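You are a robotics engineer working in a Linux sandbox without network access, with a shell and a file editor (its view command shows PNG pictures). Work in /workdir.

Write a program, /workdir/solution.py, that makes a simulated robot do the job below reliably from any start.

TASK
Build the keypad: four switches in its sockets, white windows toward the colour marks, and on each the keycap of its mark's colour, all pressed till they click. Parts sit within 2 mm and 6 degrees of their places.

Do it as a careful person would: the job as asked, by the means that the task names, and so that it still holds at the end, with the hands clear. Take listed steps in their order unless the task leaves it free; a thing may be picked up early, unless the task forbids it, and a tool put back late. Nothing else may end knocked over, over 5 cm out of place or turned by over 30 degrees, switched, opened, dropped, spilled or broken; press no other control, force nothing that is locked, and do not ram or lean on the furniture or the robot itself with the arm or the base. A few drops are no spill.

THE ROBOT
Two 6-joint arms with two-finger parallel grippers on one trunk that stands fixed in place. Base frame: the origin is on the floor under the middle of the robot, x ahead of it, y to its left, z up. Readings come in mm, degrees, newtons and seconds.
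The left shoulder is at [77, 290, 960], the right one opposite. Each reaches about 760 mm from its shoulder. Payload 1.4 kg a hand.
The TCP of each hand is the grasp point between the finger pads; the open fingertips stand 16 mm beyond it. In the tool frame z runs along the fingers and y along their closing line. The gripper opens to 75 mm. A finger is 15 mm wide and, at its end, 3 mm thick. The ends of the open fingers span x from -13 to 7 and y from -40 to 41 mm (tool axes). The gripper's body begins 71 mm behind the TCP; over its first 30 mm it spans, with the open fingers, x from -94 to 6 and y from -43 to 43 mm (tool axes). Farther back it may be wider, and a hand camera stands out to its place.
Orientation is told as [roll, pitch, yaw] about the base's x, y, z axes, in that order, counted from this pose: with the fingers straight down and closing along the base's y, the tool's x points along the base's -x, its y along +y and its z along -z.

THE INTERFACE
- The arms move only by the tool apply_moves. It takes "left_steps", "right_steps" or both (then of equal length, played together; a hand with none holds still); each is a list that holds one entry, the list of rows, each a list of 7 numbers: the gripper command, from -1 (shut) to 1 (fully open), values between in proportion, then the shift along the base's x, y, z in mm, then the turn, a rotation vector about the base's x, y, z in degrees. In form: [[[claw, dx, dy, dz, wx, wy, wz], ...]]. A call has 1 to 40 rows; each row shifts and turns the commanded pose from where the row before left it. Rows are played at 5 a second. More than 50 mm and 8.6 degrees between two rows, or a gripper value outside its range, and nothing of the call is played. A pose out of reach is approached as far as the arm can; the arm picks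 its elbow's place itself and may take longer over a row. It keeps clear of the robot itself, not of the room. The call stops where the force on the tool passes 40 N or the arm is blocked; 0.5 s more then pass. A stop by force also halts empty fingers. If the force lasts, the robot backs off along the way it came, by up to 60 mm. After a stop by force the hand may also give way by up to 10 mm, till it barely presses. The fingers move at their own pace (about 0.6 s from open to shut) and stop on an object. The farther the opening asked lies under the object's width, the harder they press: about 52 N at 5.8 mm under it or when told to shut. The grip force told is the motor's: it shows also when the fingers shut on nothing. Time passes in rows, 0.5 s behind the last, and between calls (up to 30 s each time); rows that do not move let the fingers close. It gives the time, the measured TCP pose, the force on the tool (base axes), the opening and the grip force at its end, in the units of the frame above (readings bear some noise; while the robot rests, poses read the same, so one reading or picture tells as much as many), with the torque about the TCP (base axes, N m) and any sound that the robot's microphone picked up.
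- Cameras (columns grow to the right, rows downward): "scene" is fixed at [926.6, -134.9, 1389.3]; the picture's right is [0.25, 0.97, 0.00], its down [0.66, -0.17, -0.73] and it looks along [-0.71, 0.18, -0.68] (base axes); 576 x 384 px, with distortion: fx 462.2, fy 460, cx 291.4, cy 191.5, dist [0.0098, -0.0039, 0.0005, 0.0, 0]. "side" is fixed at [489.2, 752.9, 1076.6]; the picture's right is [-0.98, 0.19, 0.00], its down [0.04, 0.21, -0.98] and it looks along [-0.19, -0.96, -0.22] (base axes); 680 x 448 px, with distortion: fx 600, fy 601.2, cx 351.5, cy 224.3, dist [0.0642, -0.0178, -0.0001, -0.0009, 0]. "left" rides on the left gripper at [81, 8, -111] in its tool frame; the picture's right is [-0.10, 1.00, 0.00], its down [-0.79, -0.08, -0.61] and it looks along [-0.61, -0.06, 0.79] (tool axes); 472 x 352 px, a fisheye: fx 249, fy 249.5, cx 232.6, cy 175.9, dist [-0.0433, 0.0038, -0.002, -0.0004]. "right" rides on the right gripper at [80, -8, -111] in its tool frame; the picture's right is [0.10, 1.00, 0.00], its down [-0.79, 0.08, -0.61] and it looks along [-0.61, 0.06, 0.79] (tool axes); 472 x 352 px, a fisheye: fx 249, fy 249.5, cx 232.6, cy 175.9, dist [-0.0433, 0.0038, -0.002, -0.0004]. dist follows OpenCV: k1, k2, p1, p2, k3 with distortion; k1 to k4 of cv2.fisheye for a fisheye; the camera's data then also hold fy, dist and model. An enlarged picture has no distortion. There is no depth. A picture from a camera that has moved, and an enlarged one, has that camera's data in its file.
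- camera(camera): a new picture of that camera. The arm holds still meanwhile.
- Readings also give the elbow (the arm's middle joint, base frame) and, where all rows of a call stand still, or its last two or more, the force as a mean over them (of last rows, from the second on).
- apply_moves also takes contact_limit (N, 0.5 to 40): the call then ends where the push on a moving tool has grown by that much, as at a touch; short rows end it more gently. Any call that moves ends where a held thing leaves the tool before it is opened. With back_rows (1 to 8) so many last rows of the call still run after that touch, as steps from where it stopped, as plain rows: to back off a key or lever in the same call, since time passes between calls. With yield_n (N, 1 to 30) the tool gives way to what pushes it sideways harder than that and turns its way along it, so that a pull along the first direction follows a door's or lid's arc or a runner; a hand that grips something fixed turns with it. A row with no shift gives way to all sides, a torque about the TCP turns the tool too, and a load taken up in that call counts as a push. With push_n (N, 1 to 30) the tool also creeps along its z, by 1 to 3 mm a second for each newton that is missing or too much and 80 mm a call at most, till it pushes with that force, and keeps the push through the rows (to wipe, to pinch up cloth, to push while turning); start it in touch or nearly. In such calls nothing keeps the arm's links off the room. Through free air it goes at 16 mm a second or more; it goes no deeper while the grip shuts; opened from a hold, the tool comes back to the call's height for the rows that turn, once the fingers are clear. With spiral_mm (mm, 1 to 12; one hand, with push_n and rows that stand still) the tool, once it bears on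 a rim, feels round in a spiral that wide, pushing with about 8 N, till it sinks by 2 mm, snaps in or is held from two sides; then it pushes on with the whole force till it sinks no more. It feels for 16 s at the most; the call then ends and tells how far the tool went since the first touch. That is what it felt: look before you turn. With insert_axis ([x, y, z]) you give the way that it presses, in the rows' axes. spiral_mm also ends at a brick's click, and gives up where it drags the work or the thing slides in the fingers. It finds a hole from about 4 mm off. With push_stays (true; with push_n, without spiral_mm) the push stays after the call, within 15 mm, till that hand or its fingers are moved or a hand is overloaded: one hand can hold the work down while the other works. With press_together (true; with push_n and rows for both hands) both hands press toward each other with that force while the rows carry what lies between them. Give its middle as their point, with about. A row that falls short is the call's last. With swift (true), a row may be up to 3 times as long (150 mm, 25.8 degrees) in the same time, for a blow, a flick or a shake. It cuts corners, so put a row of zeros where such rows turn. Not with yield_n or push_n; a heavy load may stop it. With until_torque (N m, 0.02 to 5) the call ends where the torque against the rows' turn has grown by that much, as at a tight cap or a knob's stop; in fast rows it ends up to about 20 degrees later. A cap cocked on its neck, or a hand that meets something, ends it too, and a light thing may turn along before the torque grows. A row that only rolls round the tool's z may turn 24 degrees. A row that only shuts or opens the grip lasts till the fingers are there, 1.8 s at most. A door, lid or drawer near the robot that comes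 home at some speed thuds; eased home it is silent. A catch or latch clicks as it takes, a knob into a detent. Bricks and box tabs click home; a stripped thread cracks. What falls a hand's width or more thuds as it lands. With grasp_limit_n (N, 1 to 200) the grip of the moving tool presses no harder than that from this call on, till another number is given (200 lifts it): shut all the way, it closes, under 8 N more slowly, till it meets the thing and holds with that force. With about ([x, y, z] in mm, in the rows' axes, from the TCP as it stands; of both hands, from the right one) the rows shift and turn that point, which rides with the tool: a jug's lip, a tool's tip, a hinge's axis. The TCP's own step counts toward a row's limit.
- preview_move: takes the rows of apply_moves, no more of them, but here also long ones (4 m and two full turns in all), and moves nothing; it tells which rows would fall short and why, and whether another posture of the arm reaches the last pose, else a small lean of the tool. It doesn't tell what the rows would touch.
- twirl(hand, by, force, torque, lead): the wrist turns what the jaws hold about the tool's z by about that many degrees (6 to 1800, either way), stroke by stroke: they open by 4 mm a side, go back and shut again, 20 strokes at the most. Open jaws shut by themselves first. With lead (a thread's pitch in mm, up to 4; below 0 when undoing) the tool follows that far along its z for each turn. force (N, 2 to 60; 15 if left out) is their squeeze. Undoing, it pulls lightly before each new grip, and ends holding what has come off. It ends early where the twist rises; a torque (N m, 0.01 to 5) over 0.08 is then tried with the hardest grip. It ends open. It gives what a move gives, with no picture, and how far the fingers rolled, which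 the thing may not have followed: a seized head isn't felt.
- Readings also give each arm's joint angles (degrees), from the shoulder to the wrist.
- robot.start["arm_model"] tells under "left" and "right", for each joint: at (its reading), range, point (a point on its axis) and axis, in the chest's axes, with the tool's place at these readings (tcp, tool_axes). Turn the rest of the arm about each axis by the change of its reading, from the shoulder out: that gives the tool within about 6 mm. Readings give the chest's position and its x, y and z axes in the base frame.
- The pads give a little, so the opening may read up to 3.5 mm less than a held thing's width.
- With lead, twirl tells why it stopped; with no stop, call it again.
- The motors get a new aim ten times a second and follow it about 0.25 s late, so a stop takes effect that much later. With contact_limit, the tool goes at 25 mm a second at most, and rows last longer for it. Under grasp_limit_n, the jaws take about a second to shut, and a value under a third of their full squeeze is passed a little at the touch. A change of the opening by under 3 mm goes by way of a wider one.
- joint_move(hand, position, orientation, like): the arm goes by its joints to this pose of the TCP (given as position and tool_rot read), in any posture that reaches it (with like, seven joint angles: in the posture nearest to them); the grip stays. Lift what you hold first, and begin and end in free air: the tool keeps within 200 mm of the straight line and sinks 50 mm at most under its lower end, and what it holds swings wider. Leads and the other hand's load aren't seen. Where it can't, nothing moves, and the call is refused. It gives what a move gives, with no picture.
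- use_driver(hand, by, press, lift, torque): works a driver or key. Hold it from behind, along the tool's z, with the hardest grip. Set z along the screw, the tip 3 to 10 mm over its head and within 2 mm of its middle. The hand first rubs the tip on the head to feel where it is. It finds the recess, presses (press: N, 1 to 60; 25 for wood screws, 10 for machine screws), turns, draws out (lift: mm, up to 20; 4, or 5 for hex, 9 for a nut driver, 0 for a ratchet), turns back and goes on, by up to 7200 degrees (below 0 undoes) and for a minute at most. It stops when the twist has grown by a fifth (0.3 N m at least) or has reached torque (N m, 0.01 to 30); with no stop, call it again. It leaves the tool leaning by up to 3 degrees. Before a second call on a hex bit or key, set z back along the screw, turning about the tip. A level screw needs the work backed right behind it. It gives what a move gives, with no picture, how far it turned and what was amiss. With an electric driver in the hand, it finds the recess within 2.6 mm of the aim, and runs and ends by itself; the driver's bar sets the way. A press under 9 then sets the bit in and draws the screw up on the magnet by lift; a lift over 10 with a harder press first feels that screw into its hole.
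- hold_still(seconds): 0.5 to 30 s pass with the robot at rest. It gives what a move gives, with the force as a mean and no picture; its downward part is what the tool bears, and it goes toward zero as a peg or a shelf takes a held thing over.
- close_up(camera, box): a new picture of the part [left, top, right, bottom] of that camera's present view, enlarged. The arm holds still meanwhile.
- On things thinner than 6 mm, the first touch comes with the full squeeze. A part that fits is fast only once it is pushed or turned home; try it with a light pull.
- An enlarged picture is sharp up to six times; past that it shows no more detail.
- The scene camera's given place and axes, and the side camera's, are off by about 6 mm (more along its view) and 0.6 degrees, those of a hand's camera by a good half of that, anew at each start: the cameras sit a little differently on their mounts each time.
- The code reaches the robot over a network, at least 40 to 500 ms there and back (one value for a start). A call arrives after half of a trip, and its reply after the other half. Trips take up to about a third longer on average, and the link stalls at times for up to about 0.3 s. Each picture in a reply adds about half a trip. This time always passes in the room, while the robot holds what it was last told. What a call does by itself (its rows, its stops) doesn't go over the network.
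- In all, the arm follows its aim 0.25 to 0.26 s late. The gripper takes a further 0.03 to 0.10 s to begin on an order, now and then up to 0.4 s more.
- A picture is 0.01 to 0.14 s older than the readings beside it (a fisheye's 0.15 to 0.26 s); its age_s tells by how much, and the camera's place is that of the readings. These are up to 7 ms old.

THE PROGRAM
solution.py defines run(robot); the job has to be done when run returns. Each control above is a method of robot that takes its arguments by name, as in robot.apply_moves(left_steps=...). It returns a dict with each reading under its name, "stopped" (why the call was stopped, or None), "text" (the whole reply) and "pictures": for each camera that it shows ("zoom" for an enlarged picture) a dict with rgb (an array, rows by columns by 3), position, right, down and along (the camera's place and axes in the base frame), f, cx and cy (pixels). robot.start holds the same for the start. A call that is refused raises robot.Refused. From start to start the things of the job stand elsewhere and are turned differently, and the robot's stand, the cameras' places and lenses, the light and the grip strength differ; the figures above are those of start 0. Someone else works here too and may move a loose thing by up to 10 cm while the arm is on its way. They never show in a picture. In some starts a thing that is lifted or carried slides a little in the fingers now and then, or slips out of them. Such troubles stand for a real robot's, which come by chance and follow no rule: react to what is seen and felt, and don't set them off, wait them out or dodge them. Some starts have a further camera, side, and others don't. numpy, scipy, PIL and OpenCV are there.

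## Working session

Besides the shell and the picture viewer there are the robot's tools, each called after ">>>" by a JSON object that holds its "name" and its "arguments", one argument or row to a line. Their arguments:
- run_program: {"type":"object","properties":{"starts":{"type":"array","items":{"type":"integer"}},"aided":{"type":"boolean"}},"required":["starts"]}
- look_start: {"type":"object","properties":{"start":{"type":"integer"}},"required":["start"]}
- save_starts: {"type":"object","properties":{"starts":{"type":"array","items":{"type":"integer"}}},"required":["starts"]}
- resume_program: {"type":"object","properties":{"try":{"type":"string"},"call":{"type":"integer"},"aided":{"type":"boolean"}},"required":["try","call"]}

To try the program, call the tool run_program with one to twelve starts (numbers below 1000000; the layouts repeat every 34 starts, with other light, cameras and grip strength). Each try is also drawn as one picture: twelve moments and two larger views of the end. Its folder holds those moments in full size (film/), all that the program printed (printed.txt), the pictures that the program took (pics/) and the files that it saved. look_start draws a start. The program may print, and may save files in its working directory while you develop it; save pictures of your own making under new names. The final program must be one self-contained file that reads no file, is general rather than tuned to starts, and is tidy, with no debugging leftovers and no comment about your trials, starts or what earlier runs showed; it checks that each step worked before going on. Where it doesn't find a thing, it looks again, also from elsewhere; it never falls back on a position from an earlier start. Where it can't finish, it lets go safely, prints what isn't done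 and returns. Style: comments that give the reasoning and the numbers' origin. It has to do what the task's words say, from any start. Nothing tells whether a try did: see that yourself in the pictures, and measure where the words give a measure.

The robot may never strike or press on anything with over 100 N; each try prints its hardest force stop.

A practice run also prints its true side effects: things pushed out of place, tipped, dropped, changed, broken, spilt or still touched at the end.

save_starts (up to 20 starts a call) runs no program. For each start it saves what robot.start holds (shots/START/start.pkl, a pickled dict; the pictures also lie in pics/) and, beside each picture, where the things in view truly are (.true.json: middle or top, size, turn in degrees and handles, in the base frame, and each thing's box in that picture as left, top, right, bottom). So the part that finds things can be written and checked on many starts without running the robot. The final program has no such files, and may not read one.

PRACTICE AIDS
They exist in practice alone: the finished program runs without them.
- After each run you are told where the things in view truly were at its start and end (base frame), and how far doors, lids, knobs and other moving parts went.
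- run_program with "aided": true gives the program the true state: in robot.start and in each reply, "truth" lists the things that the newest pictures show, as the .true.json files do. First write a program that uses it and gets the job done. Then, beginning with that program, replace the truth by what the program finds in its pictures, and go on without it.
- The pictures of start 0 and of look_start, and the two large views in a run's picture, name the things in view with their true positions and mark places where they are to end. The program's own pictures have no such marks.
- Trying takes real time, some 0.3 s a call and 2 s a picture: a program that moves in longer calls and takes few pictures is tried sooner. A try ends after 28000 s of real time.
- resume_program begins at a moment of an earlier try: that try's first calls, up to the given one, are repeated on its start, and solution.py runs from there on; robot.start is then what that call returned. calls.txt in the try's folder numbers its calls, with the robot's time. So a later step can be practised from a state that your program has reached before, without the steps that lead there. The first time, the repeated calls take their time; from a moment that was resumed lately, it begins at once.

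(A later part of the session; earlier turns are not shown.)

```bash
cd /workdir; cat src/1_pose.py src/2_shapes.py src/3_picture.py
```

```text
"""Build the keypad: four switches into the sockets, then the four keycaps onto them.

The arms' readings are off by millimetres and degrees, more than a socket allows. So every
grasp and every insertion is steered by the camera on the hand: models of the fingers, the
part and the case are fitted to the edges in enlarged pictures, and the hand moves by the
difference. Units are millimetres, degrees and newtons; a pose is a 4 x 4 matrix.
"""
import re
from dataclasses import dataclass
from itertools import product

import cv2
import numpy as np
from numpy.linalg import inv, norm
from scipy.ndimage import gaussian_filter1d
from scipy.spatial import ConvexHull
from scipy.spatial.transform import Rotation


class Setback(Exception):
    """A step did not work; the message says what was seen or felt."""


# ------------------------------------------------------------------------------------ poses

def shift(x=0.0, y=0.0, z=0.0):
    pose = np.eye(4)
    pose[:3, 3] = x, y, z
    return pose


def turn(x=0.0, y=0.0, z=0.0):
    """The pose that turns by a rotation vector."""
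    pose = np.eye(4)
    pose[:3, :3] = cv2.Rodrigues(np.radians([x, y, z]))[0]
    return pose


def frame(origin, axes):
    """The pose with these x, y and z axes, which may be rounded."""
    pose = shift(*origin)
    pose[:3, :3] = Rotation.from_matrix(np.transpose(axes)).as_matrix()
    return pose


def place(pose):
    return pose[..., :3, 3]


def apply(pose, points):
    """Carry rows of points through a pose, or through a whole stack of poses."""
    return np.asarray(points, float) @ pose[..., :3, :3].swapaxes(-1, -2) + pose[..., None, :3, 3]


def nudge(pose, step):
    """Shift a pose by step[:3] and turn it about its own origin by step[3:], in outer axes."""
    moved = turn(*step[3:]) @ pose
    moved[:3, 3] = place(pose) + step[:3]
    return moved


def gap(start, end):
    """The step with which nudge() takes one pose to the other."""
    rotation = Rotation.from_matrix(end[:3, :3] @ start[:3, :3].T)
    return np.r_[place(end) - place(start), np.degrees(rotation.as_rotvec())]


def heading(pose):
    return np.degrees(np.arctan2(pose[1, 0], pose[0, 0]))


def tilt(pose):
    return np.degrees(np.arccos(np.clip(pose[..., 2, 2], -1, 1)))


# ----------------------------------------------------------------------------------- shapes
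# Switches, caps and sockets are of the common MX kind. Sizes that this does not settle, and
# those of the fingers, were measured in enlarged pictures.

class Solid:
    """A convex piece of one colour."""

    def __init__(self, colour, *corners):
        self.colour = colour
        self.points = np.vstack(corners).astype(float)
        self.planes = np.unique(ConvexHull(self.points).equations.round(5), axis=0)


def ring(half_x, half_y, z, radius=0.0, x=0.0, y=0.0):
    """Points round a level rectangle with rounded corners."""
    angles = np.radians(np.add.outer([0, 90, 180, 270], [0, 30, 60, 90] if radius else [45]).ravel())
    corners = np.repeat([[1, 1], [-1, 1], [-1, -1], [1, -1]], len(angles) // 4, axis=0)
    flat = corners * [half_x - radius, half_y - radius] + radius * np.c_[np.cos(angles), np.sin(angles)]
    return np.c_[flat + [x, y], np.full(len(angles), z)]


def patch(colour, half_x, half_y, radius, x, y):
    return Solid(colour, ring(half_x, half_y, 0, radius, x, y), ring(half_x, half_y, 0.01, radius, x, y))


def placed(solids, pose):
    return [(solid, pose) for solid in solids]


HUES = ("yellow", "blue", "red", "green")

# The case's origin is the middle of its top; x runs along the row, y toward the marks.
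CASE_HEIGHT = 18.0
KEY_X = (np.arange(4) - 1.5) * 19.05
SOCKET_Y, MARK_Y = -6.68, 13.77


def case_shape(marks):
    solids = [Solid("case", ring(49.6, 23.6, 0, 4), ring(50, 24, -0.4, 4), ring(50, 24, -17, 4))]
    for x, colour in zip(KEY_X, marks):
        solids += [patch("socket", 7.04, 7.04, 0, x, SOCKET_Y), patch(colour, 7.04, 5.52, 2, x, MARK_Y)]
    return solids


# A switch's origin is under its flange, which ends on the case's top; its window faces +y.
SWITCH_SHAPE = [
    Solid("housing", ring(5.85, 5.85, -5, 0.5), ring(6.85, 6.85, -4, 0.8), ring(6.85, 6.85, 0, 0.8)),
    Solid("housing", ring(7.78, 7.78, 0, 0.8), ring(7.78, 7.78, 1.1, 0.8)),
    Solid("housing", ring(7.09, 7.09, 1, 1), ring(7.02, 7.02, 4.46, 1), ring(6.24, 6.24, 6.6, 1)),
    Solid("housing", ring(1.2, 1.2, -8.2, 1.2), ring(1.95, 1.95, -7.3, 1.95), ring(1.95, 1.95, -5, 1.95)),
    Solid("window", ring(4.1, 1.78, 6.68, y=5.4), ring(4.1, 0.1, 2.69, y=7.08)),
    Solid("stem", ring(3.55, 2.63, 6.6), ring(3.55, 2.63, 6.92)),
    Solid("stem", ring(2.05, 0.6, 6.92), ring(2.05, 0.6, 10.33)),
    Solid("stem", ring(0.6, 2.05, 6.92), ring(0.6, 2.05, 10.33)),
]


def cap_shape(colour):
    """A cap's origin is the middle of its lower rim."""
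    return [Solid(colour, ring(9, 9, 0, 1), ring(8.87, 8.87, 4.33, 1.25), ring(8.05, 8.05, 8.85, 1.5))]


# The hand's own frame has its origin between the fingertips and z up along the fingers, which
# close along y. The camera stands out toward -x, the fingers widen toward +x.
TOOL_IN_HAND = shift(z=16) @ turn(y=180)


def finger_shape(opening):
    """The lower 32 mm of both fingers, and above them a rough bound of what else they hide."""
    sections = [(0, -4.6, 5, 2.44, 0.3), (0.4, -5.6, 6.2, 3.09, 1),
                (1.6, -6, 7.8, 3.34, 1.24), (32, -6, 36, 8.74, 1.24)]
    blade = [(x, y, z) for z, front, back, thick, r in sections
             for x, y in ((back, 1.2), (back, thick), (front, 1.2), (front, thick - r),
                          (front + 0.3 * r, thick - 0.3 * r), (front + r, thick))]
    pad = [(x, y, z) for y in (0, 1.3) for x, z in ((-5.1, 0.4), (6, 0.4), (32.5, 32), (-5.1, 32))]
    root = [(x, y, z) for z, back, thick in ((28, 34, 9.4), (76, 94, 34)) for x in (-7, back) for y in (-1, thick)]
    return [Solid(colour, (np.array(points) + [0, opening / 2, 0]) * [1, side, 1])
            for side in (1, -1) for colour, points in (("finger", blade), ("finger", pad), ("hidden", root))]


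@dataclass(eq=False)
class Kind:
    """A sort of part. Heights are those of its origin, or counted from it."""
    name: str
    colours: tuple  # by which it is spotted
    solids: list
    width: float    # between the fingers
    tips: float     # how low the fingertips reach on it when it is upright
    waist: float    # the height at which the fingers are centred on it: a switch's flange, a cap's top
    middle: float   # where they take it when it is not
    seat: float     # height over the case's top when home
    rim: float      # the same when it has missed and stands on top
    rests: tuple    # turns about x and y at which it can lie on the table
    releases: tuple  # tilts at which it may be let go on the way to righting it
    sides: tuple    # headings at which it looks different

    def __post_init__(self):
        self.points = np.vstack([solid.points for solid in self.solids])

    def resting(self, x, y, z, rotation):
        """Its pose when it lies at (x, y), turned so, on a surface at height z."""
        return shift(x, y, z - apply(rotation, self.points)[:, 2].min()) @ rotation


SWITCH = Kind("switch", ("housing", "stem"), SWITCH_SHAPE, width=15.6, tips=-0.7, waist=1.1, middle=0.5, seat=0, rim=5,
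              rests=((0, 0), (16, 16), (0, 35), (0, 78), (0, 103), (0, 142), (0, 180)),
              releases=(0, 35, 78, 103, 142), sides=(0, 90, 180, 270))
CAPS = {hue: Kind(hue + " keycap", (hue,), cap_shape(hue), width=18, tips=1.6, waist=8.85, middle=5, seat=6.5, rim=10.3,
                  rests=((0, 0), (0, 97), (0, 180)), releases=(0, 40, 105, 180), sides=(0,)) for hue in HUES}


@dataclass(eq=False)
class Part:
    kind: Kind
    pose: np.ndarray

    def shape(self):
        return placed(self.kind.solids, self.pose)


# --------------------------------------------------------------------------------- pictures
# Colours are given as multiples of the table's RGB in the same picture, which takes out the
# exposure and the colour cast.
COLOURS = {
    "table": (1, 1, 1), "case": (0.82, 0.95, 1), "socket": (0.15, 0.28, 0.19), "housing": (0.2, 0.2, 0.21),
    "window": (1.07, 1.27, 1.33), "stem": (0.78, 0.41, 0.12), "finger": (0.34, 0.38, 0.4),
    "yellow": (1.13, 1.08, 0.23), "blue": (0.26, 0.56, 1.08), "red": (0.91, 0.31, 0.29), "green": (0.27, 0.82, 0.47),
}
STRONG = HUES + ("stem",)
# log(R/G) and log(B/G) of the pink top, as a first guess. It is on the warm side of the usual 0.24 and
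# -0.15, so that under any cast the table lies nearer to it than the grey case and walls do.
TABLE_TINT = np.array([0.31, -0.17])


def colour_features(rgb):
    """Brightness and two tints, each in units of its spread over a shaded surface."""
    logs = np.log(np.asarray(rgb, np.float32) + 0.08)
    red, green, blue = np.moveaxis(logs, -1, 0)
    return np.stack([logs.mean(-1) / 0.35, (red - green) / 0.17, (blue - green) / 0.2], -1)


def mismatch(features, colour):
    """0 for that very colour, over 1 for another. A strong colour is known in the hand's shadow too."""
    shades = ((1, 0), (0.5, 0.7), (0.25, 1.5)) if colour in STRONG else ((1, 0),)
    return np.log1p(np.min([((features - colour_features(np.multiply(light, COLOURS[colour]))) ** 2).sum(-1) + odds
                            for light, odds in shades], axis=0) / 3)


def grain(features):
    """The run of the edges in a picture: cosine and sine of twice their angle, fading where they are faint."""
    dx, dy = (cv2.Sobel(features, -1, *order) / 8 for order in ((1, 0), (0, 1)))
    xx, yy, xy = ((a * b).sum(-1, keepdims=True) for a, b in ((dx, dx), (dy, dy), (dx, dy)))
    return np.dstack([xx - yy, 2 * xy]) / (xx + yy + 0.1)


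def edge_filter(inside, outside):
    """RGB weights that step by 1 across the edge between two colours, how plain that edge is, and
    the strong inside colour's brightness if the step is to be taken relative to that (else 0)."""
    a, b = np.array(COLOURS[inside]), np.array(COLOURS[outside])
    by_hue = inside in STRONG and outside not in STRONG
    weights = a - b
    if by_hue or (inside, outside) == ("case", "table"):
        weights = a - b * (a @ b) / (b @ b)  # blind to shadows on the ground beside the thing
    strength = weights @ (a - b)
    return np.r_[weights / strength, min(1, 2 * np.sqrt(strength)), by_hue * a.mean()]


@dataclass
class Fit:
    """The share of a true pose is 0.7 to 1 in good light and down to 0.5 in the fingers' shadow.

    By chance, up to about 0.6 of an outline finds some edge; the limits set on shares follow from that.
    """
    pose: np.ndarray
    share: float        # of the visible outline, the part that lies on an edge of the picture
    spread: np.ndarray  # covariance of the pose, as a step for nudge()


class Picture:
    """An enlarged picture, which has no distortion, taken from a known pose."""

    def __init__(self, data, pose, fingers, tint):
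        self.pose, self.fingers = pose, fingers
        self.to_camera = inv(pose)
        self.focal, self.centre = data["f"], np.array([data["cx"], data["cy"]])
        rgb = cv2.GaussianBlur(data["rgb"].astype(np.float32), (0, 0), 0.7)
        self.size = np.array(rgb.shape[1::-1])
        samples = cv2.blur(rgb, (6, 6))[::6, ::6].reshape(-1, 3) + 1
        samples = samples[samples[:, 1] > 0.4 * np.percentile(samples[:, 1], 90)]
        tints = np.log(samples[:, [0, 2]] / samples[:, [1]])
        for _ in range(3):  # the grey case lies 0.18 from the table's tint, so under half of that parts them
            distance = norm(tints - tint, axis=1)
            on_table = distance <= max(0.08, np.percentile(distance, 2))
            tint = np.median(tints[on_table], axis=0)
        self.tint = tint
        self.image = rgb / (np.median(samples[on_table, 1]) * np.exp([tint[0], 0, tint[1]])).astype(np.float32)

    def project(self, points):
        local = apply(self.to_camera, points)
        return local[..., :2] / np.maximum(local[..., 2:], 1) * self.focal + self.centre

    def shows(self, pixels, border=6):
        return ((pixels > border) & (pixels < self.size - 1 - border)).all(-1)

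    def sample(self, pixels):
        return cv2.remap(self.image, pixels.astype(np.float32), None, cv2.INTER_LINEAR, borderMode=cv2.BORDER_REPLICATE)

    def cast(self, scene, pixels):
        """For each pixel, the index of the nearest (solid, pose) of the scene there, or -1."""
        rays = np.c_[(pixels - self.centre) / self.focal, np.ones(len(pixels))]
        nearest, which = np.full(len(rays), np.inf), np.full(len(rays), -1)
        for index, (solid, pose) in enumerate(scene):
            corners = self.project(apply(pose, solid.points))
            near = np.flatnonzero(((pixels >= corners.min(0)) & (pixels <= corners.max(0))).all(1))
            if len(near):
                local = self.to_camera @ pose
                normals = solid.planes[:, :3] @ local[:3, :3].T
                slope = rays[near] @ normals.T
                depth = (normals @ place(local) - solid.planes[:, 3]) / np.where(slope == 0, 1e-9, slope)
                enter, leave = np.where(slope < 0, depth, 0).max(1), np.where(slope >= 0, depth, np.inf).min(1)
                hit = (enter < leave) & (enter < nearest[near])
                nearest[near[hit]], which[near[hit]] = enter[hit], index
        return which

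    def labels(self, scene, pixels):
        """The colour that the scene should show at each pixel."""
        names = np.array([solid.colour for solid, _ in scene] + ["table"])
        return names[self.cast(scene, pixels.reshape(-1, 2))].reshape(pixels.shape[:-1])

    def outline(self, solids, pose, others):
        """Points 3 px apart where a solid should meet another colour, their normals, and the filters."""
        scene = placed(solids, pose) + self.fingers + list(others)
        points, normals, owners = [], [], []
        for index, solid in enumerate(solids):
            corners = apply(pose, solid.points)
            pixels = self.project(corners)
            first = cv2.convexHull(pixels.astype(np.float32), returnPoints=False)[:, 0]
            second = np.roll(first, -1)
            sides = pixels[second] - pixels[first]
            lengths = norm(sides, axis=1) + 1e-9
            ends = np.r_[0, np.cumsum(lengths)]
            along = np.arange(1.5, min(ends[-1], 4000), 3)
            side = np.searchsorted(ends, along) - 1
            part = ((along - ends[side]) / lengths[side])[:, None]
            on_side = corners[first[side]] * (1 - part) + corners[second[side]] * part
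            # Blur rounds sharp corners off, so the 2 px next to them are left out.
            sharp = (np.roll(sides, 1, 0) * sides).sum(1) < 0.6 * lengths * np.roll(lengths, 1)
            keep = ~(sharp[side] & (along - ends[side] < 2) | np.roll(sharp, -1)[side] & (ends[side + 1] - along < 2))
            if solid.colour == "socket":  # the far rim has the pale inner wall under it and shows no clean edge
                outward = np.cross(corners[second[side]] - corners[first[side]], pose[:3, 2])
                outward *= np.sign((outward * (on_side - corners.mean(0))).sum(1, keepdims=True))
                sight = place(self.pose) - on_side
                keep &= (outward * sight).sum(1) > -0.03 * norm(outward, axis=1) * sight[:, 2]
            points.append(on_side[keep])
            normals.append((sides[side, ::-1] * [1, -1] / lengths[side, None])[keep])
            owners.append(np.full(keep.sum(), index))
        points, normals, owners = map(np.concatenate, (points, normals, owners))
        pixels = self.project(points)
        probes = pixels + normals * np.array([-0.3, -2.5, 0.7, 3])[:, None, None]
        hits = self.cast(scene, probes.reshape(-1, 2)).reshape(4, -1)
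        inside, deep, outside, far = np.array([solid.colour for solid, _ in scene] + ["table"])[hits]
        clean = ((hits[0] == owners) & (deep == inside) & (outside != inside) & (far == outside)
                 & (inside != "hidden") & (outside != "hidden") & self.shows(pixels))
        pairs = list(zip(inside[clean], outside[clean]))
        filters = {pair: edge_filter(*pair) for pair in set(pairs)}
        return points[clean], normals[clean], np.array([filters[pair] for pair in pairs])

    def edges(self, pixels, normals, filters, reach):
        """How far along each normal the picture's edge lies, and a weight from 0 to 1."""
        offsets = np.arange(-reach - 3, reach + 3.01, 0.5)
        lines = pixels[:, None] + normals[:, None] * offsets[:, None]
        sideways = (normals[:, ::-1] * [1, -1])[:, None]
        profiles = sum(self.sample(lines + k * sideways) for k in (-1, 0, 1)) / 3
        levels, usual = (profiles * filters[:, None, :3]).sum(-1), filters[:, 4:]
        # The crease between a lit face and a shaded one steps in level too, but not in purity.
        purity = levels * np.where(usual > 0, (usual + 0.05) / (profiles.mean(-1) + 0.05), 1)
        level, purity, rgb, features = (-2 * gaussian_filter1d(values, 1.6, axis=1, order=1)[:, 5:-5]
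                                        for values in (levels, purity, profiles, colour_features(profiles)))
        # Glare can give a face any colour, so an edge of any kind counts too. A full step of the right kind gives 0.28.
        any_edge = 0.12 * np.tanh(norm(features, axis=-1) / 0.35) ** 2 * np.where(purity < -0.04, 0.6, 1)
        plain = np.maximum(purity, 0) + any_edge
        offsets, rows = offsets[5:-5], np.arange(len(pixels))
        best = (plain * np.exp(-0.5 * (offsets / reach) ** 2))[:, 1:-1].argmax(1) + 1
        steps = np.where(purity[rows, best, None] > 0.06, level, norm(rgb, axis=-1))
        for _ in range(3):  # climb to the steepest place, from which the measures above stray a little
            climb = (steps[rows, best + 1] > steps[rows, best]) * 1 - (steps[rows, best - 1] > steps[rows, best])
            best = np.clip(best + climb, 1, len(offsets) - 2)
        before, peak, after = (steps[rows, best + k] for k in (-1, 0, 1))
        between = np.clip(0.5 * (before - after) / np.minimum(before - 2 * peak + after, -1e-6), -1, 1)
        weights = np.clip(plain[rows, best] / 0.2, 0, 1) ** 2 * (peak >= np.maximum(before, after))
        return offsets[best] + 0.5 * between, weights

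    def fit(self, solids, expected, slack, others=(), start=None, axes=None, reaches=(8, 6, 4, 3, 2, 2)):
        """Lay the solids' outline on the picture's edges.

        slack is how far the pose may plausibly lie from the expected one: three shifts and
        three turns, along the axes of the pose `axes` or else the base's.
        """
        basis = np.kron(np.eye(2), np.eye(3) if axes is None else axes[:3, :3])
        stiffness = basis @ np.diag(1 / np.square(slack)) @ basis.T
        pose = expected if start is None else start
        for reach in reaches:
            points, normals, filters = self.outline(solids, pose, others)
            if len(points) < 20:
                return Fit(pose, 0, inv(stiffness))
            offsets, weights = self.edges(self.project(points), normals, filters, reach)
            local = apply(self.to_camera, points)
            per_mm = np.c_[normals, -(normals * local[:, :2]).sum(1) / local[:, 2]] * self.focal / local[:, 2:]
            per_mm = per_mm @ self.to_camera[:3, :3]
            slopes = np.c_[per_mm, np.radians(np.cross(points - place(pose), per_mm))]
            step, strain = np.zeros(6), stiffness @ gap(expected, pose)
            for _ in range(5):  # least squares that ever less heed the points which disagree
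                misses = offsets - slopes @ step
                heed = weights * filters[:, 3] / (1 + (4 * misses / reach) ** 2) / (reach / 2) ** 2
                information = slopes.T * heed @ slopes + stiffness
                step = np.linalg.solve(information, slopes.T @ (heed * offsets) - strain)
            pose = nudge(pose, step)
        on_edge = (abs(offsets - slopes @ step) < 1.2) & (weights > 0.08)
        return Fit(pose, np.average(on_edge, weights=filters[:, 3]), inv(information))

    def slide(self, solids, poses, reach, others=()):
        """Slide each pose across the view, by up to reach, to where its colours suit the picture best.

        Returns (score, pose) pairs, the best first. The score is what a pixel of the thing gains
        on average over being taken for background: about 1 for the thing, under 0 for bare table.
        """
        per_mm = self.focal / apply(self.to_camera, [place(poses[0])])[0, 2]
        cell = int(np.clip(per_mm / 2, 2, 5))  # pixels are pooled to about half a millimetre
        columns, rows = self.size // cell

        def grid(low, high):
            return (np.stack(np.meshgrid(*map(np.arange, low, high)), -1) + 0.5) * cell - 0.5

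        pooled = cv2.resize(self.image[:rows * cell, :columns * cell], (columns, rows), interpolation=cv2.INTER_AREA)
        features = colour_features(pooled)
        behind = self.labels(self.fingers + list(others), grid((0, 0), (columns, rows)))
        free = ~np.isin(behind, ("finger", "hidden"))
        background = np.minimum(mismatch(features, "table"), 1.2)
        for colour in set(np.unique(behind[free])) - {"table"}:
            background = np.where(behind == colour, np.minimum(background, mismatch(features, colour)), background)
        colours = sorted({solid.colour for solid in solids} - {"hidden"})
        gains = [(background - mismatch(features, colour)) * free for colour in colours]
        clear = cv2.erode(free.astype(np.uint8), np.ones((5, 5)))
        # A part has about a third as many cells along its edges as within them; both are to count alike.
        gains += [3 * cv2.GaussianBlur(layer * clear, (0, 0), 0.7) for layer in np.moveaxis(grain(features), -1, 0)]
        cells = int(reach * per_mm / cell)
        border = cells + 60
        gains = [np.pad(gain, border).astype(np.float32) for gain in gains]
        names = np.array([solid.colour for solid in solids] + ["table"])
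        palette = colour_features([COLOURS.get(name, COLOURS["finger"]) for name in names])
        found, area = [], 1
        for pose in poses:
            pixels = self.project(apply(pose, np.vstack([solid.points for solid in solids]))) // cell
            low, high = np.clip([pixels.min(0) - 2, pixels.max(0) + 2], -60, [columns + 59, rows + 59]).astype(int)
            centres = grid(low, high + 1)
            which = self.cast(placed(solids, pose), centres.reshape(-1, 2)).reshape(centres.shape[:2])
            layers = [names[which] == colour for colour in colours] + list(np.moveaxis(grain(palette[which]), -1, 0))
            (left, top), (right, bottom) = low + border - cells, high + border + cells + 1
            scores = sum(cv2.matchTemplate(gain[top:bottom, left:right], layer.astype(np.float32), cv2.TM_CCORR)
                         for gain, layer in zip(gains, layers))
            _, score, _, corner = cv2.minMaxLoc(scores)
            across = self.pose[:3, :2] @ (np.array(corner) - cells) * cell / per_mm
            found.append((score, shift(*across) @ pose))
            area += np.sum(layers[:-2]) / len(poses)
        return sorted([(score / area, pose) for score, pose in found], key=lambda pair: -pair[0])
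```

```bash
cd /workdir; cat src/4_arm.py src/5_bench.py
```

```text
# ------------------------------------------------------------------------------------- arms

class Kinematics:
    """One arm's six joints, from robot.start["arm_model"]."""

    # From the same model: where the wrist's two last axes cross in the hand's frame, the links
    # from the base axis outward, and the elbow's reading when the arm is straight.
    WRIST = np.array([44.2, 0, 182.2])
    SHOULDER_OUT, UPPER_ARM, FOREARM, WRIST_LINK, STRAIGHT = 20, 263.9, 252.2, 74, 13.74

    def __init__(self, start, name):
        model, chest = start["arm_model"][name], np.array(start["chest position"])
        moving = [0, 1, 3, 4, 5, 6]  # the third reading belongs to no joint
        self.side = 1 if name == "left" else -1
        self.rest, self.limits = np.array(model["at"])[moving], np.array(model["range"])[moving]
        self.points, self.axes = np.array(model["point"])[moving] + chest, np.array(model["axis"])[moving]
        self.foot = np.r_[self.points[0, :2], self.points[1, 2]]
        self.rest_pose = frame(model["tcp"] + chest, model["tool_axes"]) @ inv(TOOL_IN_HAND)

    def chain(self, angles):
        """The joints' axes, points on them, and the hand's pose at these joint angles."""
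        pose, axes, points = np.eye(4), [], []
        for axis, point, angle in zip(self.axes, self.points, angles - self.rest):
            axes.append(pose[:3, :3] @ axis)
            points.append(apply(pose, [point])[0])
            pose = pose @ shift(*point) @ turn(*axis * angle) @ shift(*-point)
        return np.array(axes), np.array(points), pose @ self.rest_pose

    def angles(self, poses):
        """Joint angles, elbow up, for a pose or a stack of poses; the arm is straight for those too far."""
        x, y, z = np.moveaxis(poses[..., :3, :3] @ self.WRIST + place(poses) - self.foot, -1, 0)
        azimuth = np.arctan2(y, x)
        cos, sin = np.cos(azimuth)[..., None], np.sin(azimuth)[..., None]
        out = cos * poses[..., 0, :3] + sin * poses[..., 1, :3]
        across = cos * poses[..., 1, :3] - sin * poses[..., 0, :3]
        up = poses[..., 2, :3]
        lean, sway = np.arctan2(-out[..., 2], up[..., 2]), np.arcsin(np.clip(-across[..., 2], -1, 1))
        forward = np.cos(lean) * out[..., 0] + np.sin(lean) * up[..., 0]
        upward = np.cos(lean) * up[..., 0] - np.sin(lean) * out[..., 0]
        roll = np.arctan2(np.cos(sway) * across[..., 0] + np.sin(sway) * upward, forward)
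        radius = np.hypot(x, y) - self.SHOULDER_OUT - self.WRIST_LINK * np.sin(lean)
        height = z + self.WRIST_LINK * np.cos(lean)
        a, b, span = self.UPPER_ARM, self.FOREARM, np.hypot(radius, height)
        bend = np.arccos(np.clip((span ** 2 - a * a - b * b) / (2 * a * b), -1, 1))
        shoulder = np.degrees(np.arctan2(radius, height) - np.arctan2(b * np.sin(bend), a + b * np.cos(bend)))
        elbow = np.degrees(bend) + self.STRAIGHT
        return np.stack([-self.side * np.degrees(azimuth), shoulder, elbow, 180 - np.degrees(lean) - shoulder - elbow,
                         90 + self.side * np.degrees(sway), self.side * np.degrees(roll)], -1)

    def margin(self, poses, offsets=0):
        """Degrees left to the nearest joint limit, where the joints read too low by these offsets.

        A straight elbow counts as a limit, with 3 mm of reach to the degree: so far the wrist
        moves when the hand is turned by a degree about its fingertips.
        """
        angles = self.angles(poses)
        reach = (self.UPPER_ARM + self.FOREARM) * (1 - np.cos(np.radians(angles[..., 2] - self.STRAIGHT) / 2))
        room = np.minimum(angles - offsets - self.limits[:, 0], self.limits[:, 1] - angles + offsets).min(-1)
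        return np.minimum(room, reach / 3)

    def error_slopes(self, pose):
        """How the hand's true pose (a step for nudge) changes with each term of Calibration."""
        axes, points, _ = self.chain(self.angles(pose))
        # Rough masses (kg) with their places, each borne by the joints up to the given one.
        masses = [(1.2, points[1:3].mean(0), 1), (0.9, points[2:4].mean(0), 2), (0.4, points[4], 3),
                  (0.9, apply(pose, [[35, 0, 116]])[0], 5)]
        torques = np.array([sum(axes[j] @ np.cross(at - points[j], [0, 0, -9.81e-3 * kg])
                                for kg, at, last in masses if j <= last) for j in range(6)])

        def about(axes, points):
            return np.c_[np.radians(np.cross(axes, place(pose) - points)), axes]

        joints = about(axes, points)
        return np.vstack([joints, (joints * torques[:, None])[1:5], about(np.eye(3)[:2], points[0]),
                          np.eye(3, 6), np.kron(np.eye(2), pose[:3, :3].T)]).T


class Calibration:
    """A Kalman filter for how far the hands truly lie from their readings, fed by views of the case.

    Each arm has 21 terms: 6 joint offsets, 4 joints' sag (degrees per N m), its base's tilt (2) and
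    shift (3), and a shift and turn of the hand (6). The last 4 terms are the case's x, y, z and heading.
    Means and spreads were fitted to views of the case from many postures.
    """

    MEAN = [0] * 6 + [0.01, 0.14, 0.38, 0.65] + [0, -0.66, 0, 0, -2.5] + [0] * 6
    SPREAD = [0.7, 0.7, 0.7, 2, 1.2, 2.5] + [0.08, 0.12, 0.25, 0.3] + [0.6, 0.6, 5, 2.5, 2] + [0.5] * 3 + [0.35] * 3
    NOISE = [0.8, 0.8, 0.6, 0.25, 0.25, 0.2]  # what these terms leave unexplained in one view
    TERMS = {"left": slice(0, 21), "right": slice(21, 42)}
    FIRST_HEIGHT = 750  # a work bench's usual height; the first views of the case put it right

    def __init__(self):
        self.state = np.r_[self.MEAN, self.MEAN, 0, 0, self.FIRST_HEIGHT + CASE_HEIGHT, 0]
        self.spread = np.diag(np.r_[self.SPREAD, self.SPREAD, 500, 500, 15, 180] ** 2)

    @property
    def table(self):
        return self.state[-2] - CASE_HEIGHT

    def error(self, arm, reading):
        return arm.joints.error_slopes(reading) @ self.state[self.TERMS[arm.name]]

    def loosen_case(self, millimetres):
        """The case may have slid or turned on the table."""
        self.spread[[-4, -3, -1], [-4, -3, -1]] += millimetres ** 2

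    def learn(self, arm, seen):
        """Take in a Fit of the case, made with the hand's pose as believed so far."""
        case = shift(*self.state[-4:-1]) @ turn(z=self.state[-1])
        surprise = gap(case, seen.pose)
        surprise[3:5] = gap(turn(z=heading(seen.pose)), seen.pose)[3:5]
        surprise[5] = (heading(seen.pose) - self.state[-1] + 180) % 360 - 180
        hand = arm.joints.error_slopes(arm.reading)
        lever = np.radians(np.cross(hand[3:].T, place(seen.pose) - place(arm.pose))).T
        slopes = np.zeros((6, len(self.state)))
        slopes[:, self.TERMS[arm.name]] = -np.vstack([hand[:3] + lever, hand[3:]])
        slopes[[0, 1, 2, 5], [-4, -3, -2, -1]] = 1
        # Till the camera's place on the hand has been measured, a view is about five times as far off.
        noise = np.diag(np.square(self.NOISE)) * (1 if arm.mount_share else 25) + seen.spread
        if surprise @ inv(slopes @ self.spread @ slopes.T + noise) @ surprise > 30:  # far beyond chance for 6 numbers
            self.loosen_case(100)
        gain = self.spread @ slopes.T @ inv(slopes @ self.spread @ slopes.T + noise)
        self.state += gain @ surprise
        self.spread -= gain @ slopes @ self.spread


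class Arm:
    """Moves one hand and takes its pictures. `reading` is the hand's pose as read, `pose` as believed."""

    # The hand's lowest corners at any pitch: fingertips, gripper body and camera.
    CORNERS = np.array([(x, side * y, z) for x, y, z in ((-5, 9, 0), (6, 9, 0), (94, 43, 87), (-100, 25, 116))
                        for side in (1, -1)])
    CRUISE = 50  # over the table: clears the finished keypad (34 mm) with a switch hanging from the fingers
    GRIP = 40    # newtons: firm against slipping, since the pads bear on little more than a switch's flange
    # By preview_move, the beam that bears the arms bars the hand's corners below this z from about this x on.
    BEAM_X, BEAM_Z = 180, 880

    def __init__(self, robot, name, calibration, sounds):
        self.robot, self.name, self.calibration, self.sounds = robot, name, calibration, sounds
        self.joints = Kinematics(robot.start, name)
        self.lens = robot.start["pictures"][name]
        self.tint = TABLE_TINT
        self.claw = 1.0
        self.mishaps = []      # poses at which something went wrong, each with a cost for going there again
        self.mount_share = 0   # how well the fingertips were made out when the mount was measured
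        self.take(robot.start)
        camera = frame(self.lens["position"], [self.lens[key] for key in ("right", "down", "along")])
        self.mount = inv(self.reading) @ camera

    def listen(self, reply):
        """A latch snaps as it takes, and pops as it lets go."""
        self.sounds += re.findall("snap|pop", str(reply.get("heard")))
        return reply

    def take(self, reply):
        self.reply = self.listen(reply)
        self.opening = reply[self.name + "_opening"]
        self.force = np.array(reply[self.name + "_ft_force"])
        self.reading = shift(*reply[self.name + "_position"])
        self.reading[:3, :3] = Rotation.from_euler("xyz", reply[self.name + "_tool_rot"], degrees=True).as_matrix()
        self.reading = self.reading @ shift(z=-16)

    @property
    def pose(self):
        return nudge(self.reading, self.calibration.error(self, self.reading))

    def reading_for(self, pose):
        reading = pose
        for _ in range(3):
            reading = nudge(pose, -self.calibration.error(self, reading))
        return reading

    def play(self, readings, stride=30, rest=1, **options):
        """Run through poses, given as readings and counted from the present one."""
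        rows, tool = [], self.reading @ TOOL_IN_HAND
        for reading in readings:
            step = gap(tool, reading @ TOOL_IN_HAND)
            count = int(np.ceil(max(norm(step[:3]) / stride, norm(step[3:]) / 8, 1)))
            rows += [[self.claw, *map(float, step / count)]] * count
            tool = reading @ TOOL_IN_HAND
        rows += [[self.claw, 0, 0, 0, 0, 0, 0]] * rest
        for first in range(0, len(rows), 40):
            self.take(self.robot.apply_moves(**{self.name + "_steps": [rows[first:first + 40]]}, **options))
            if self.reply["stopped"]:
                raise Setback(f"the {self.name} arm stopped: {self.reply['stopped']}")

    def set_opening(self, millimetres):
        self.claw = min(1.0, millimetres / 37.5 - 1)
        self.play([], rest=3 if millimetres else 6, grasp_limit_n=self.GRIP)

    def grip(self):
        """Shut softly at first, so that the pads centre the part and don't strike it."""
        self.claw = -1.0
        self.play([], grasp_limit_n=6)
        self.set_opening(0)

    def holds(self, kind):
        return abs(self.opening - kind.width) < 4  # the pads give by up to 3.5 mm; a switch is 3 mm longer than wide

    def stroke(self, pose, stride=3):
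        """A short, slow, straight move, and time to come to rest for a picture.

        The joints stick and slip: a stroke ends about 0.5 mm off by chance, and trimming
        that by tiny steps makes it worse. So corrections are only made along with a stroke.
        """
        goal = self.reading_for(pose)
        self.play([goal], stride, rest=3)
        if "out of reach" in self.reply["text"] and norm(place(goal) - place(self.reading)) > 4:
            self.mishaps.append((pose, 10))
            raise Setback(f"the {self.name} arm does not reach where it was sent")

    def rise(self, millimetres, stride=6, rest=1):
        """Shift the aim straight up or down. In touch, each mm of it presses with about 1 N."""
        self.play([shift(z=millimetres) @ self.reading], stride, rest)

    def travel(self, pose):
        """Go up, across and down. The hand turns as its joints do, so the wrist never winds the wrong way."""
        floor = self.calibration.table + self.CRUISE
        ends = [shift(z=max(0, floor - self.lowest(end))) @ end for end in (self.pose, pose)]
        ends = np.array([self.reading_for(end) for end in ends])
        first, last = self.joints.angles(ends)
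        path = []
        for angles in np.linspace(first, last, int(abs(last - first).max() / 6) + 3)[1:-1]:
            while self.lowest(self.joints.chain(angles)[2]) < self.lowest(ends).min() - 2:
                angles += [0, -0.3, 0, 0.3 * (angles[3] < 85), 0, 0]  # raise the shoulder, keep the hand's lean
            path.append(self.joints.chain(angles)[2])
        # A straight line stays over the table, where a part that slips out can be had again. But it
        # must not stretch the arm: near a straight elbow, friction reads as a force that stops the move.
        straight = np.array(path)
        place(straight)[:] = np.linspace(*place(ends), len(path) + 2)[1:-1]
        if (self.joints.margin(straight).min() > min(4, self.joints.margin(ends).min() - 0.5)
                and self.lowest(straight).min() > self.lowest(ends).min() - 5):
            path = list(straight)
        self.play([ends[0], *path, ends[1]], stride=20)
        self.stroke(pose, stride=6)

    def park(self):
        self.travel(shift(290, 320 * self.joints.side, self.calibration.table + 210))

    def lowest(self, poses):
        return apply(poses, self.CORNERS)[..., 2].min(-1)

    def margin(self, poses):
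        return self.joints.margin(poses, self.calibration.state[Calibration.TERMS[self.name]][:6])

    def strain(self, poses):
        """A cost that grows near the joints' limits, and is infinite past them or at the robot's own stand."""
        x, _, z = np.moveaxis(apply(poses, self.CORNERS[4:]), -1, 0)
        margin, room = self.margin(poses), (x - self.BEAM_X + np.clip(z - self.BEAM_Z, 0, 15)).min(-1)
        costs = np.maximum(0, 12 - margin) / 4 + np.maximum(0, 25 - room) / 5
        for pose, cost in self.mishaps:  # what has failed before is rather tried another way
            alike = (poses[:, :3, :3] * pose[:3, :3]).sum((1, 2)) > 1 + 2 * np.cos(np.radians(13))
            costs += cost * (alike & (norm(place(poses)[:, :2] - place(pose)[:2], axis=1) < 15))
        return np.where((margin > 3) & (room > 0), costs, np.inf)

    def viewpoint(self, target, distance, swing=0):
        """The easiest pose with the target in full view, from about that far and from that far round; or None."""
        bearing = np.degrees(np.arctan2(*(target - self.joints.foot)[1::-1]))
        choices = np.array(list(product(range(-90, 91, 15), range(-5, 41, 5), (1, 1.15, 1.3, 1.6, 2))))
        sight = np.array([0.34, 0, -0.94])  # 20 degrees off the fingers' line; they hide what lies past 32
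        poses = np.array([shift(*target) @ turn(z=bearing + yaw) @ turn(y=-pitch)
                          @ shift(*-place(self.mount) - sight * distance * far) for yaw, pitch, far in choices])
        yaw, pitch, far = choices.T
        costs = self.strain(poses) + ((yaw - swing) / 30) ** 2 + ((pitch - 5) / 20) ** 2 + 6 * (far - 1)
        costs[self.lowest(poses) < self.calibration.table + self.CRUISE - 5] = np.inf
        return poses[costs.argmin()] if np.isfinite(costs.min()) else None

    def look(self, points):
        """An enlarged picture that takes in these points, as far as the camera sees them."""
        lens, pose = self.lens, self.pose
        local = apply(inv(pose @ self.mount), points)
        matrix = np.array([[lens["f"], 0, lens["cx"]], [0, lens["fy"], lens["cy"]], [0, 0, 1]])
        rays = local[None, :, :2] / np.maximum(local[:, 2:], 1)
        pixels = cv2.fisheye.distortPoints(rays, matrix, np.array(lens["dist"], float))[0]
        size = np.array(lens["rgb"].shape[1::-1])
        low, high = np.clip(pixels.min(0), 0, size), np.clip(pixels.max(0), 0, size)
        half = np.clip((high - low).max() / 2, size[0] / 12, size[1] / 2)  # past six times nothing is gained
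        middle = np.clip((low + high) / 2, half, size - half)
        box = [int(round(edge)) for edge in (*(middle - half), *(middle + half))]
        data = self.listen(self.robot.close_up(camera=self.name, box=box))["pictures"]["zoom"]
        return Picture(data, pose @ self.mount, placed(finger_shape(self.opening), pose), self.tint)

    def find_fingertips(self):
        """Measure where the camera truly sits on the hand, by the open fingertips before the table."""
        fingers, pose = finger_shape(self.opening), self.pose
        half = self.opening / 2 + 11
        picture = self.look(apply(pose, [[-6, -half, -6], [-6, half, -6], [-6, 0, 22]]))
        picture.fingers = []
        sight = place(pose) - place(picture.pose)  # the mount is least sure along this line
        starts = picture.slide(fingers, [shift(*sight * share) @ pose for share in np.linspace(-0.06, 0.06, 7)], 7)
        seen = max((picture.fit(fingers, pose, [5, 5, 5, 0.3, 0.3, 0.3], start=start) for _, start in starts[:4]),
                   key=lambda fit: fit.share)
        if seen.share > max(0.7, self.mount_share):
            self.mount, self.mount_share = inv(seen.pose) @ picture.pose, seen.share


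# ------------------------------------------------------------------------------------ bench

SURE, LIKELY = 1.3, 0.88  # merits, see Bench.identify


def disc(radius, hole=-1):
    """A kernel that averages over a disc or a ring; radii in cells."""
    distance = np.hypot(*np.mgrid[-int(radius):int(radius) + 1, -int(radius):int(radius) + 1])
    kernel = ((distance <= radius) & (distance > hole)).astype(np.float32)
    return kernel / kernel.sum()


class Bench:
    """What is known to lie on the table, and a map of where it is bare."""

    CORNER, CELL, CELLS = np.array([140, -340]), 2, (320, 400)  # the map spans all that the arms reach

    def __init__(self, calibration):
        self.calibration = calibration
        self.case, self.marks, self.case_solids = None, None, []
        self.seated = []  # parts that are home, with poses in the case's frame
        self.loose = []
        self.decoys = []  # places that looked like a part from afar, but not from close by
        self.footholds = []  # places where something has lain: the table is convex, so it spans them
        self.grid = self.CORNER + self.CELL * np.moveaxis(np.indices(self.CELLS), 0, -1)
        self.bare, self.clutter, self.fresh = np.zeros((3, *self.CELLS), bool)

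    def cells(self, points):
        index = np.round((points[..., :2] - self.CORNER) / self.CELL).astype(int)
        return tuple(np.moveaxis(np.clip(index, 0, np.array(self.CELLS) - 1), -1, 0))

    def on_case(self, points, margin=0):
        local = (points[..., :2] - place(self.case)[:2]) @ self.case[:2, :2]
        return (abs(local) < np.array([50, 24]) + margin).all(-1)

    def parts(self, without=None):
        """All known parts, seated or loose, with poses in the base frame."""
        return ([Part(part.kind, self.case @ part.pose) for part in self.seated]
                + [part for part in self.loose if part is not without])

    def taken(self, kind, spot, without=None):
        """Whether a part of this kind is known there already. A seated one must never pass for a loose one."""
        return any(part.kind is kind and norm(place(part.pose)[:2] - spot) < 12 for part in self.parts(without))

    def keypad(self, without=None):
        """The case with all that is home in it, as solids in the case's frame."""
        return self.case_solids + [Solid(solid.colour, apply(part.pose, solid.points))
                                   for part in self.seated if part is not without for solid in part.kind.solids]

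    def scene(self, without=None):
        things = [] if self.case is None else placed(self.keypad(without), self.case)
        return things + [pair for part in self.loose if part is not without for pair in part.shape()]

    def from_above(self, picture, height):
        """The picture laid out on the map at a height over the table: pixels, colours, and what is in view."""
        points = np.dstack([self.grid, np.full(self.CELLS, self.calibration.table + height)])
        pixels = picture.project(points)
        sight = place(picture.pose) - points
        visible = picture.shows(pixels, 1) & (sight[..., 2] > 0.35 * norm(sight, axis=-1))  # not too grazing
        visible[visible] = picture.cast(picture.fingers, pixels[visible]) < 0
        visible = cv2.erode(visible.astype(np.uint8), np.ones((3, 3))) > 0
        return pixels, colour_features(picture.sample(np.clip(pixels, -9, 2000))), visible

    @staticmethod
    def classify(features, visible):
        names = np.array([name for name in COLOURS if name not in ("socket", "finger")])
        misfits = np.array([mismatch(features, name) for name in names])
        return np.where(visible & (misfits.min(0) < 1.3), names[misfits.argmin(0)], "")

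    def chart(self, picture):
        """Note where the picture shows bare table, and where things that are not part of the job."""
        pixels, features, visible = self.from_above(picture, 0)
        # The table is known by its tint, down to 40 % of its brightness in shadow.
        bare = visible & (norm(features[..., 1:], axis=-1) < 0.75) & (features[..., 0] > -2.6)
        bare = cv2.morphologyEx(bare.astype(np.uint8), cv2.MORPH_CLOSE, np.ones((3, 3))) > 0  # specks are no obstacles
        known = np.zeros(self.CELLS, np.uint8)
        known[visible] = picture.cast(self.scene(), pixels[visible]) >= 0
        known = cv2.dilate(known, np.ones((5, 5))) > 0
        # Things hide the table behind them, so one look round's views add up; but they replace older ones.
        self.bare = self.bare & (self.fresh | ~visible) | bare
        self.fresh |= visible
        self.clutter = (self.clutter | visible & ~known) & ~self.bare
        return bare, visible

    def heights(self, without):
        """A map of how high things stand. Other things' heights aren't known; 14 mm is a middling guess."""
        heights = 14.0 * self.clutter
        heights[self.on_case(self.grid, 1)] = CASE_HEIGHT
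        for part in self.parts(without):
            near = norm(self.grid - place(part.pose)[:2], axis=-1) < 0.65 * part.kind.width
            top = apply(part.pose, part.kind.points)[:, 2].max() - self.calibration.table
            heights[near] = np.maximum(heights[near], top)
        return heights

    def free_spots(self, part):
        """Up to 20 places between the part and the case where it can be put down."""
        free = self.bare | (norm(self.grid - place(part.pose)[:2], axis=-1) < 24) & ~self.clutter
        room = cv2.distanceTransform((free & (self.heights(part) == 0)).astype(np.uint8), cv2.DIST_L2, 3) * self.CELL
        hull = cv2.convexHull(np.array(self.footholds, np.float32))
        spots = np.array([spot for spot in self.grid[::10, ::10].reshape(-1, 2) if room[self.cells(spot)] > 20
                          and cv2.pointPolygonTest(hull, spot.astype(float).tolist(), False) >= 0]).reshape(-1, 2)
        detour = norm(spots - place(part.pose)[:2], axis=1) + norm(spots - place(self.case)[:2], axis=1)
        return spots[np.argsort(detour - 8 * np.minimum(room[self.cells(spots)], 36))[:20]]

    def spot_case(self, picture):
        """The likeliest pose of the case: a row of marks, one of each hue, parted by grey, with the sockets beside."""
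        _, features, visible = self.from_above(picture, CASE_HEIGHT)
        labels = self.classify(features, visible)
        hues, grey, filled = ([cv2.blur(np.isin(labels, colours).astype(np.float32), (3, 3)) for colours in group]
                              for group in (HUES, [("case", "window", "table")], [("housing", "stem", *HUES)]))

        def row(shares, xs, y, rotation):
            offsets = [np.round(rotation[:2, :2] @ [x, y] / self.CELL).astype(int) for x in xs]
            return np.array([np.roll(shares, -offset, (0, 1)) for offset in offsets])

        best, pose = 0.15, None
        for angle in range(0, 360, 6):
            rotation = turn(z=angle)
            scores = (np.min([row(hue, KEY_X, MARK_Y, rotation).max(0) for hue in hues], axis=0)
                      * row(filled[0], KEY_X, SOCKET_Y, rotation).mean(0)
                      * row(grey[0], (-41, -19, 0, 19, 41), MARK_Y, rotation).mean(0))
            if scores.max() > best:
                best, spot = scores.max(), self.grid.reshape(-1, 2)[scores.argmax()]
                pose = shift(*spot, self.calibration.table + CASE_HEIGHT) @ rotation
        return pose

    def spot_parts(self, picture, kind):
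        """Places where the picture shows a blot of a part's colour and size, the likeliest first."""
        pixels, features, visible = self.from_above(picture, 7)
        # Whatever is dark and wider than a part is brightened, or the arm's shadow would swallow a switch.
        shade = cv2.morphologyEx(features[..., 0], cv2.MORPH_CLOSE, (disc(14 / self.CELL) > 0).astype(np.uint8))
        features[..., 0] -= np.minimum(shade, 0)
        blots = np.isin(self.classify(features, visible), kind.colours)
        if blots.any():
            keypad = picture.labels(placed(self.keypad(), self.case), pixels[blots])
            blots[blots] = ~np.isin(keypad, kind.colours + ("socket",) * (kind is SWITCH))
        blots = blots.astype(np.float32)
        # A part fills a disc of its own width, and its colour ends before a ring twice as wide.
        within, around = disc(8 / self.CELL), disc(21 / self.CELL, 16 / self.CELL)
        scores = cv2.filter2D(blots, -1, within) - 2 * cv2.filter2D(blots, -1, around)
        places = []
        while scores.max() > 0.35 and len(places) < 10:
            spot = self.grid.reshape(-1, 2)[scores.argmax()]
            scores[norm(self.grid - spot, axis=-1) < 16] = 0
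            # What lies on top of the case is met sooner along the same line of sight.
            sight = place(picture.pose) - [*spot, self.calibration.table + 7]
            nearer = spot + sight[:2] * CASE_HEIGHT / sight[2]
            places.append(nearer if self.on_case(nearer) else spot)
        return places

    def overflow(self, picture, kind, pose, others):
        """The share of a band 3 mm outside a part's outline that has its colour, as round a larger thing's corner."""
        points, normals, _ = picture.outline(kind.solids, pose, others)
        pixels = picture.project(points) + 3 * normals * picture.focal / norm(place(pose) - place(picture.pose))
        scene = placed(kind.solids, pose) + picture.fingers + others
        free = picture.shows(pixels, 1) & (picture.cast(scene, pixels) < 0)
        labels = self.classify(colour_features(picture.sample(pixels[None])[0]), free)
        return np.isin(labels, kind.colours).sum() / max(free.sum(), 1)

    def identify(self, picture, kind, spot, reach, without=None):
        """The best pose for a part of this kind near the spot, upright or not, and its merit.

        The merit counts outline and colours. A part in good light gets over SURE, one in the hand's
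        shadow over LIKELY; dark clutter seen from afar can lie between the two.
        """
        floor = self.calibration.table + CASE_HEIGHT * self.on_case(spot)
        leaning = ((0, 20), (0, 40)) if self.on_case(spot) else ()  # against a switch, or into a socket
        others = self.scene(without)
        best, pose = 0, None
        for tipped, rests in ((False, kind.rests[:1]), (True, kind.rests[1:] + leaning)):
            guesses = [kind.resting(*spot, floor, turn(z=yaw) @ turn(x, y) @ turn(z=side)) for x, y in rests
                       for side in kind.sides for yaw in range(0, 360 if y % 180 else 90, 15)]
            for _, guess in picture.slide(kind.solids, guesses, reach, others)[:10 if tipped else 4]:
                lean = 4 if tipped else 1
                seen = picture.fit(kind.solids, guess, [5, 5, 4, lean, lean, 8], others)
                if seen.share < 0.58:
                    continue
                # There are many more ways to lie tipped, so one of them fits by chance more easily.
                merit = (seen.share + 0.5 * picture.slide(kind.solids, [seen.pose], 0, others)[0][0]
                         - self.overflow(picture, kind, seen.pose, others) - 0.12 * tipped)
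                if merit > best:
                    best, pose = merit, seen.pose
            if best > 1.45 and kind is SWITCH:  # plainly upright; a cap's outline is much the same on its back
                break
        return pose, best
```

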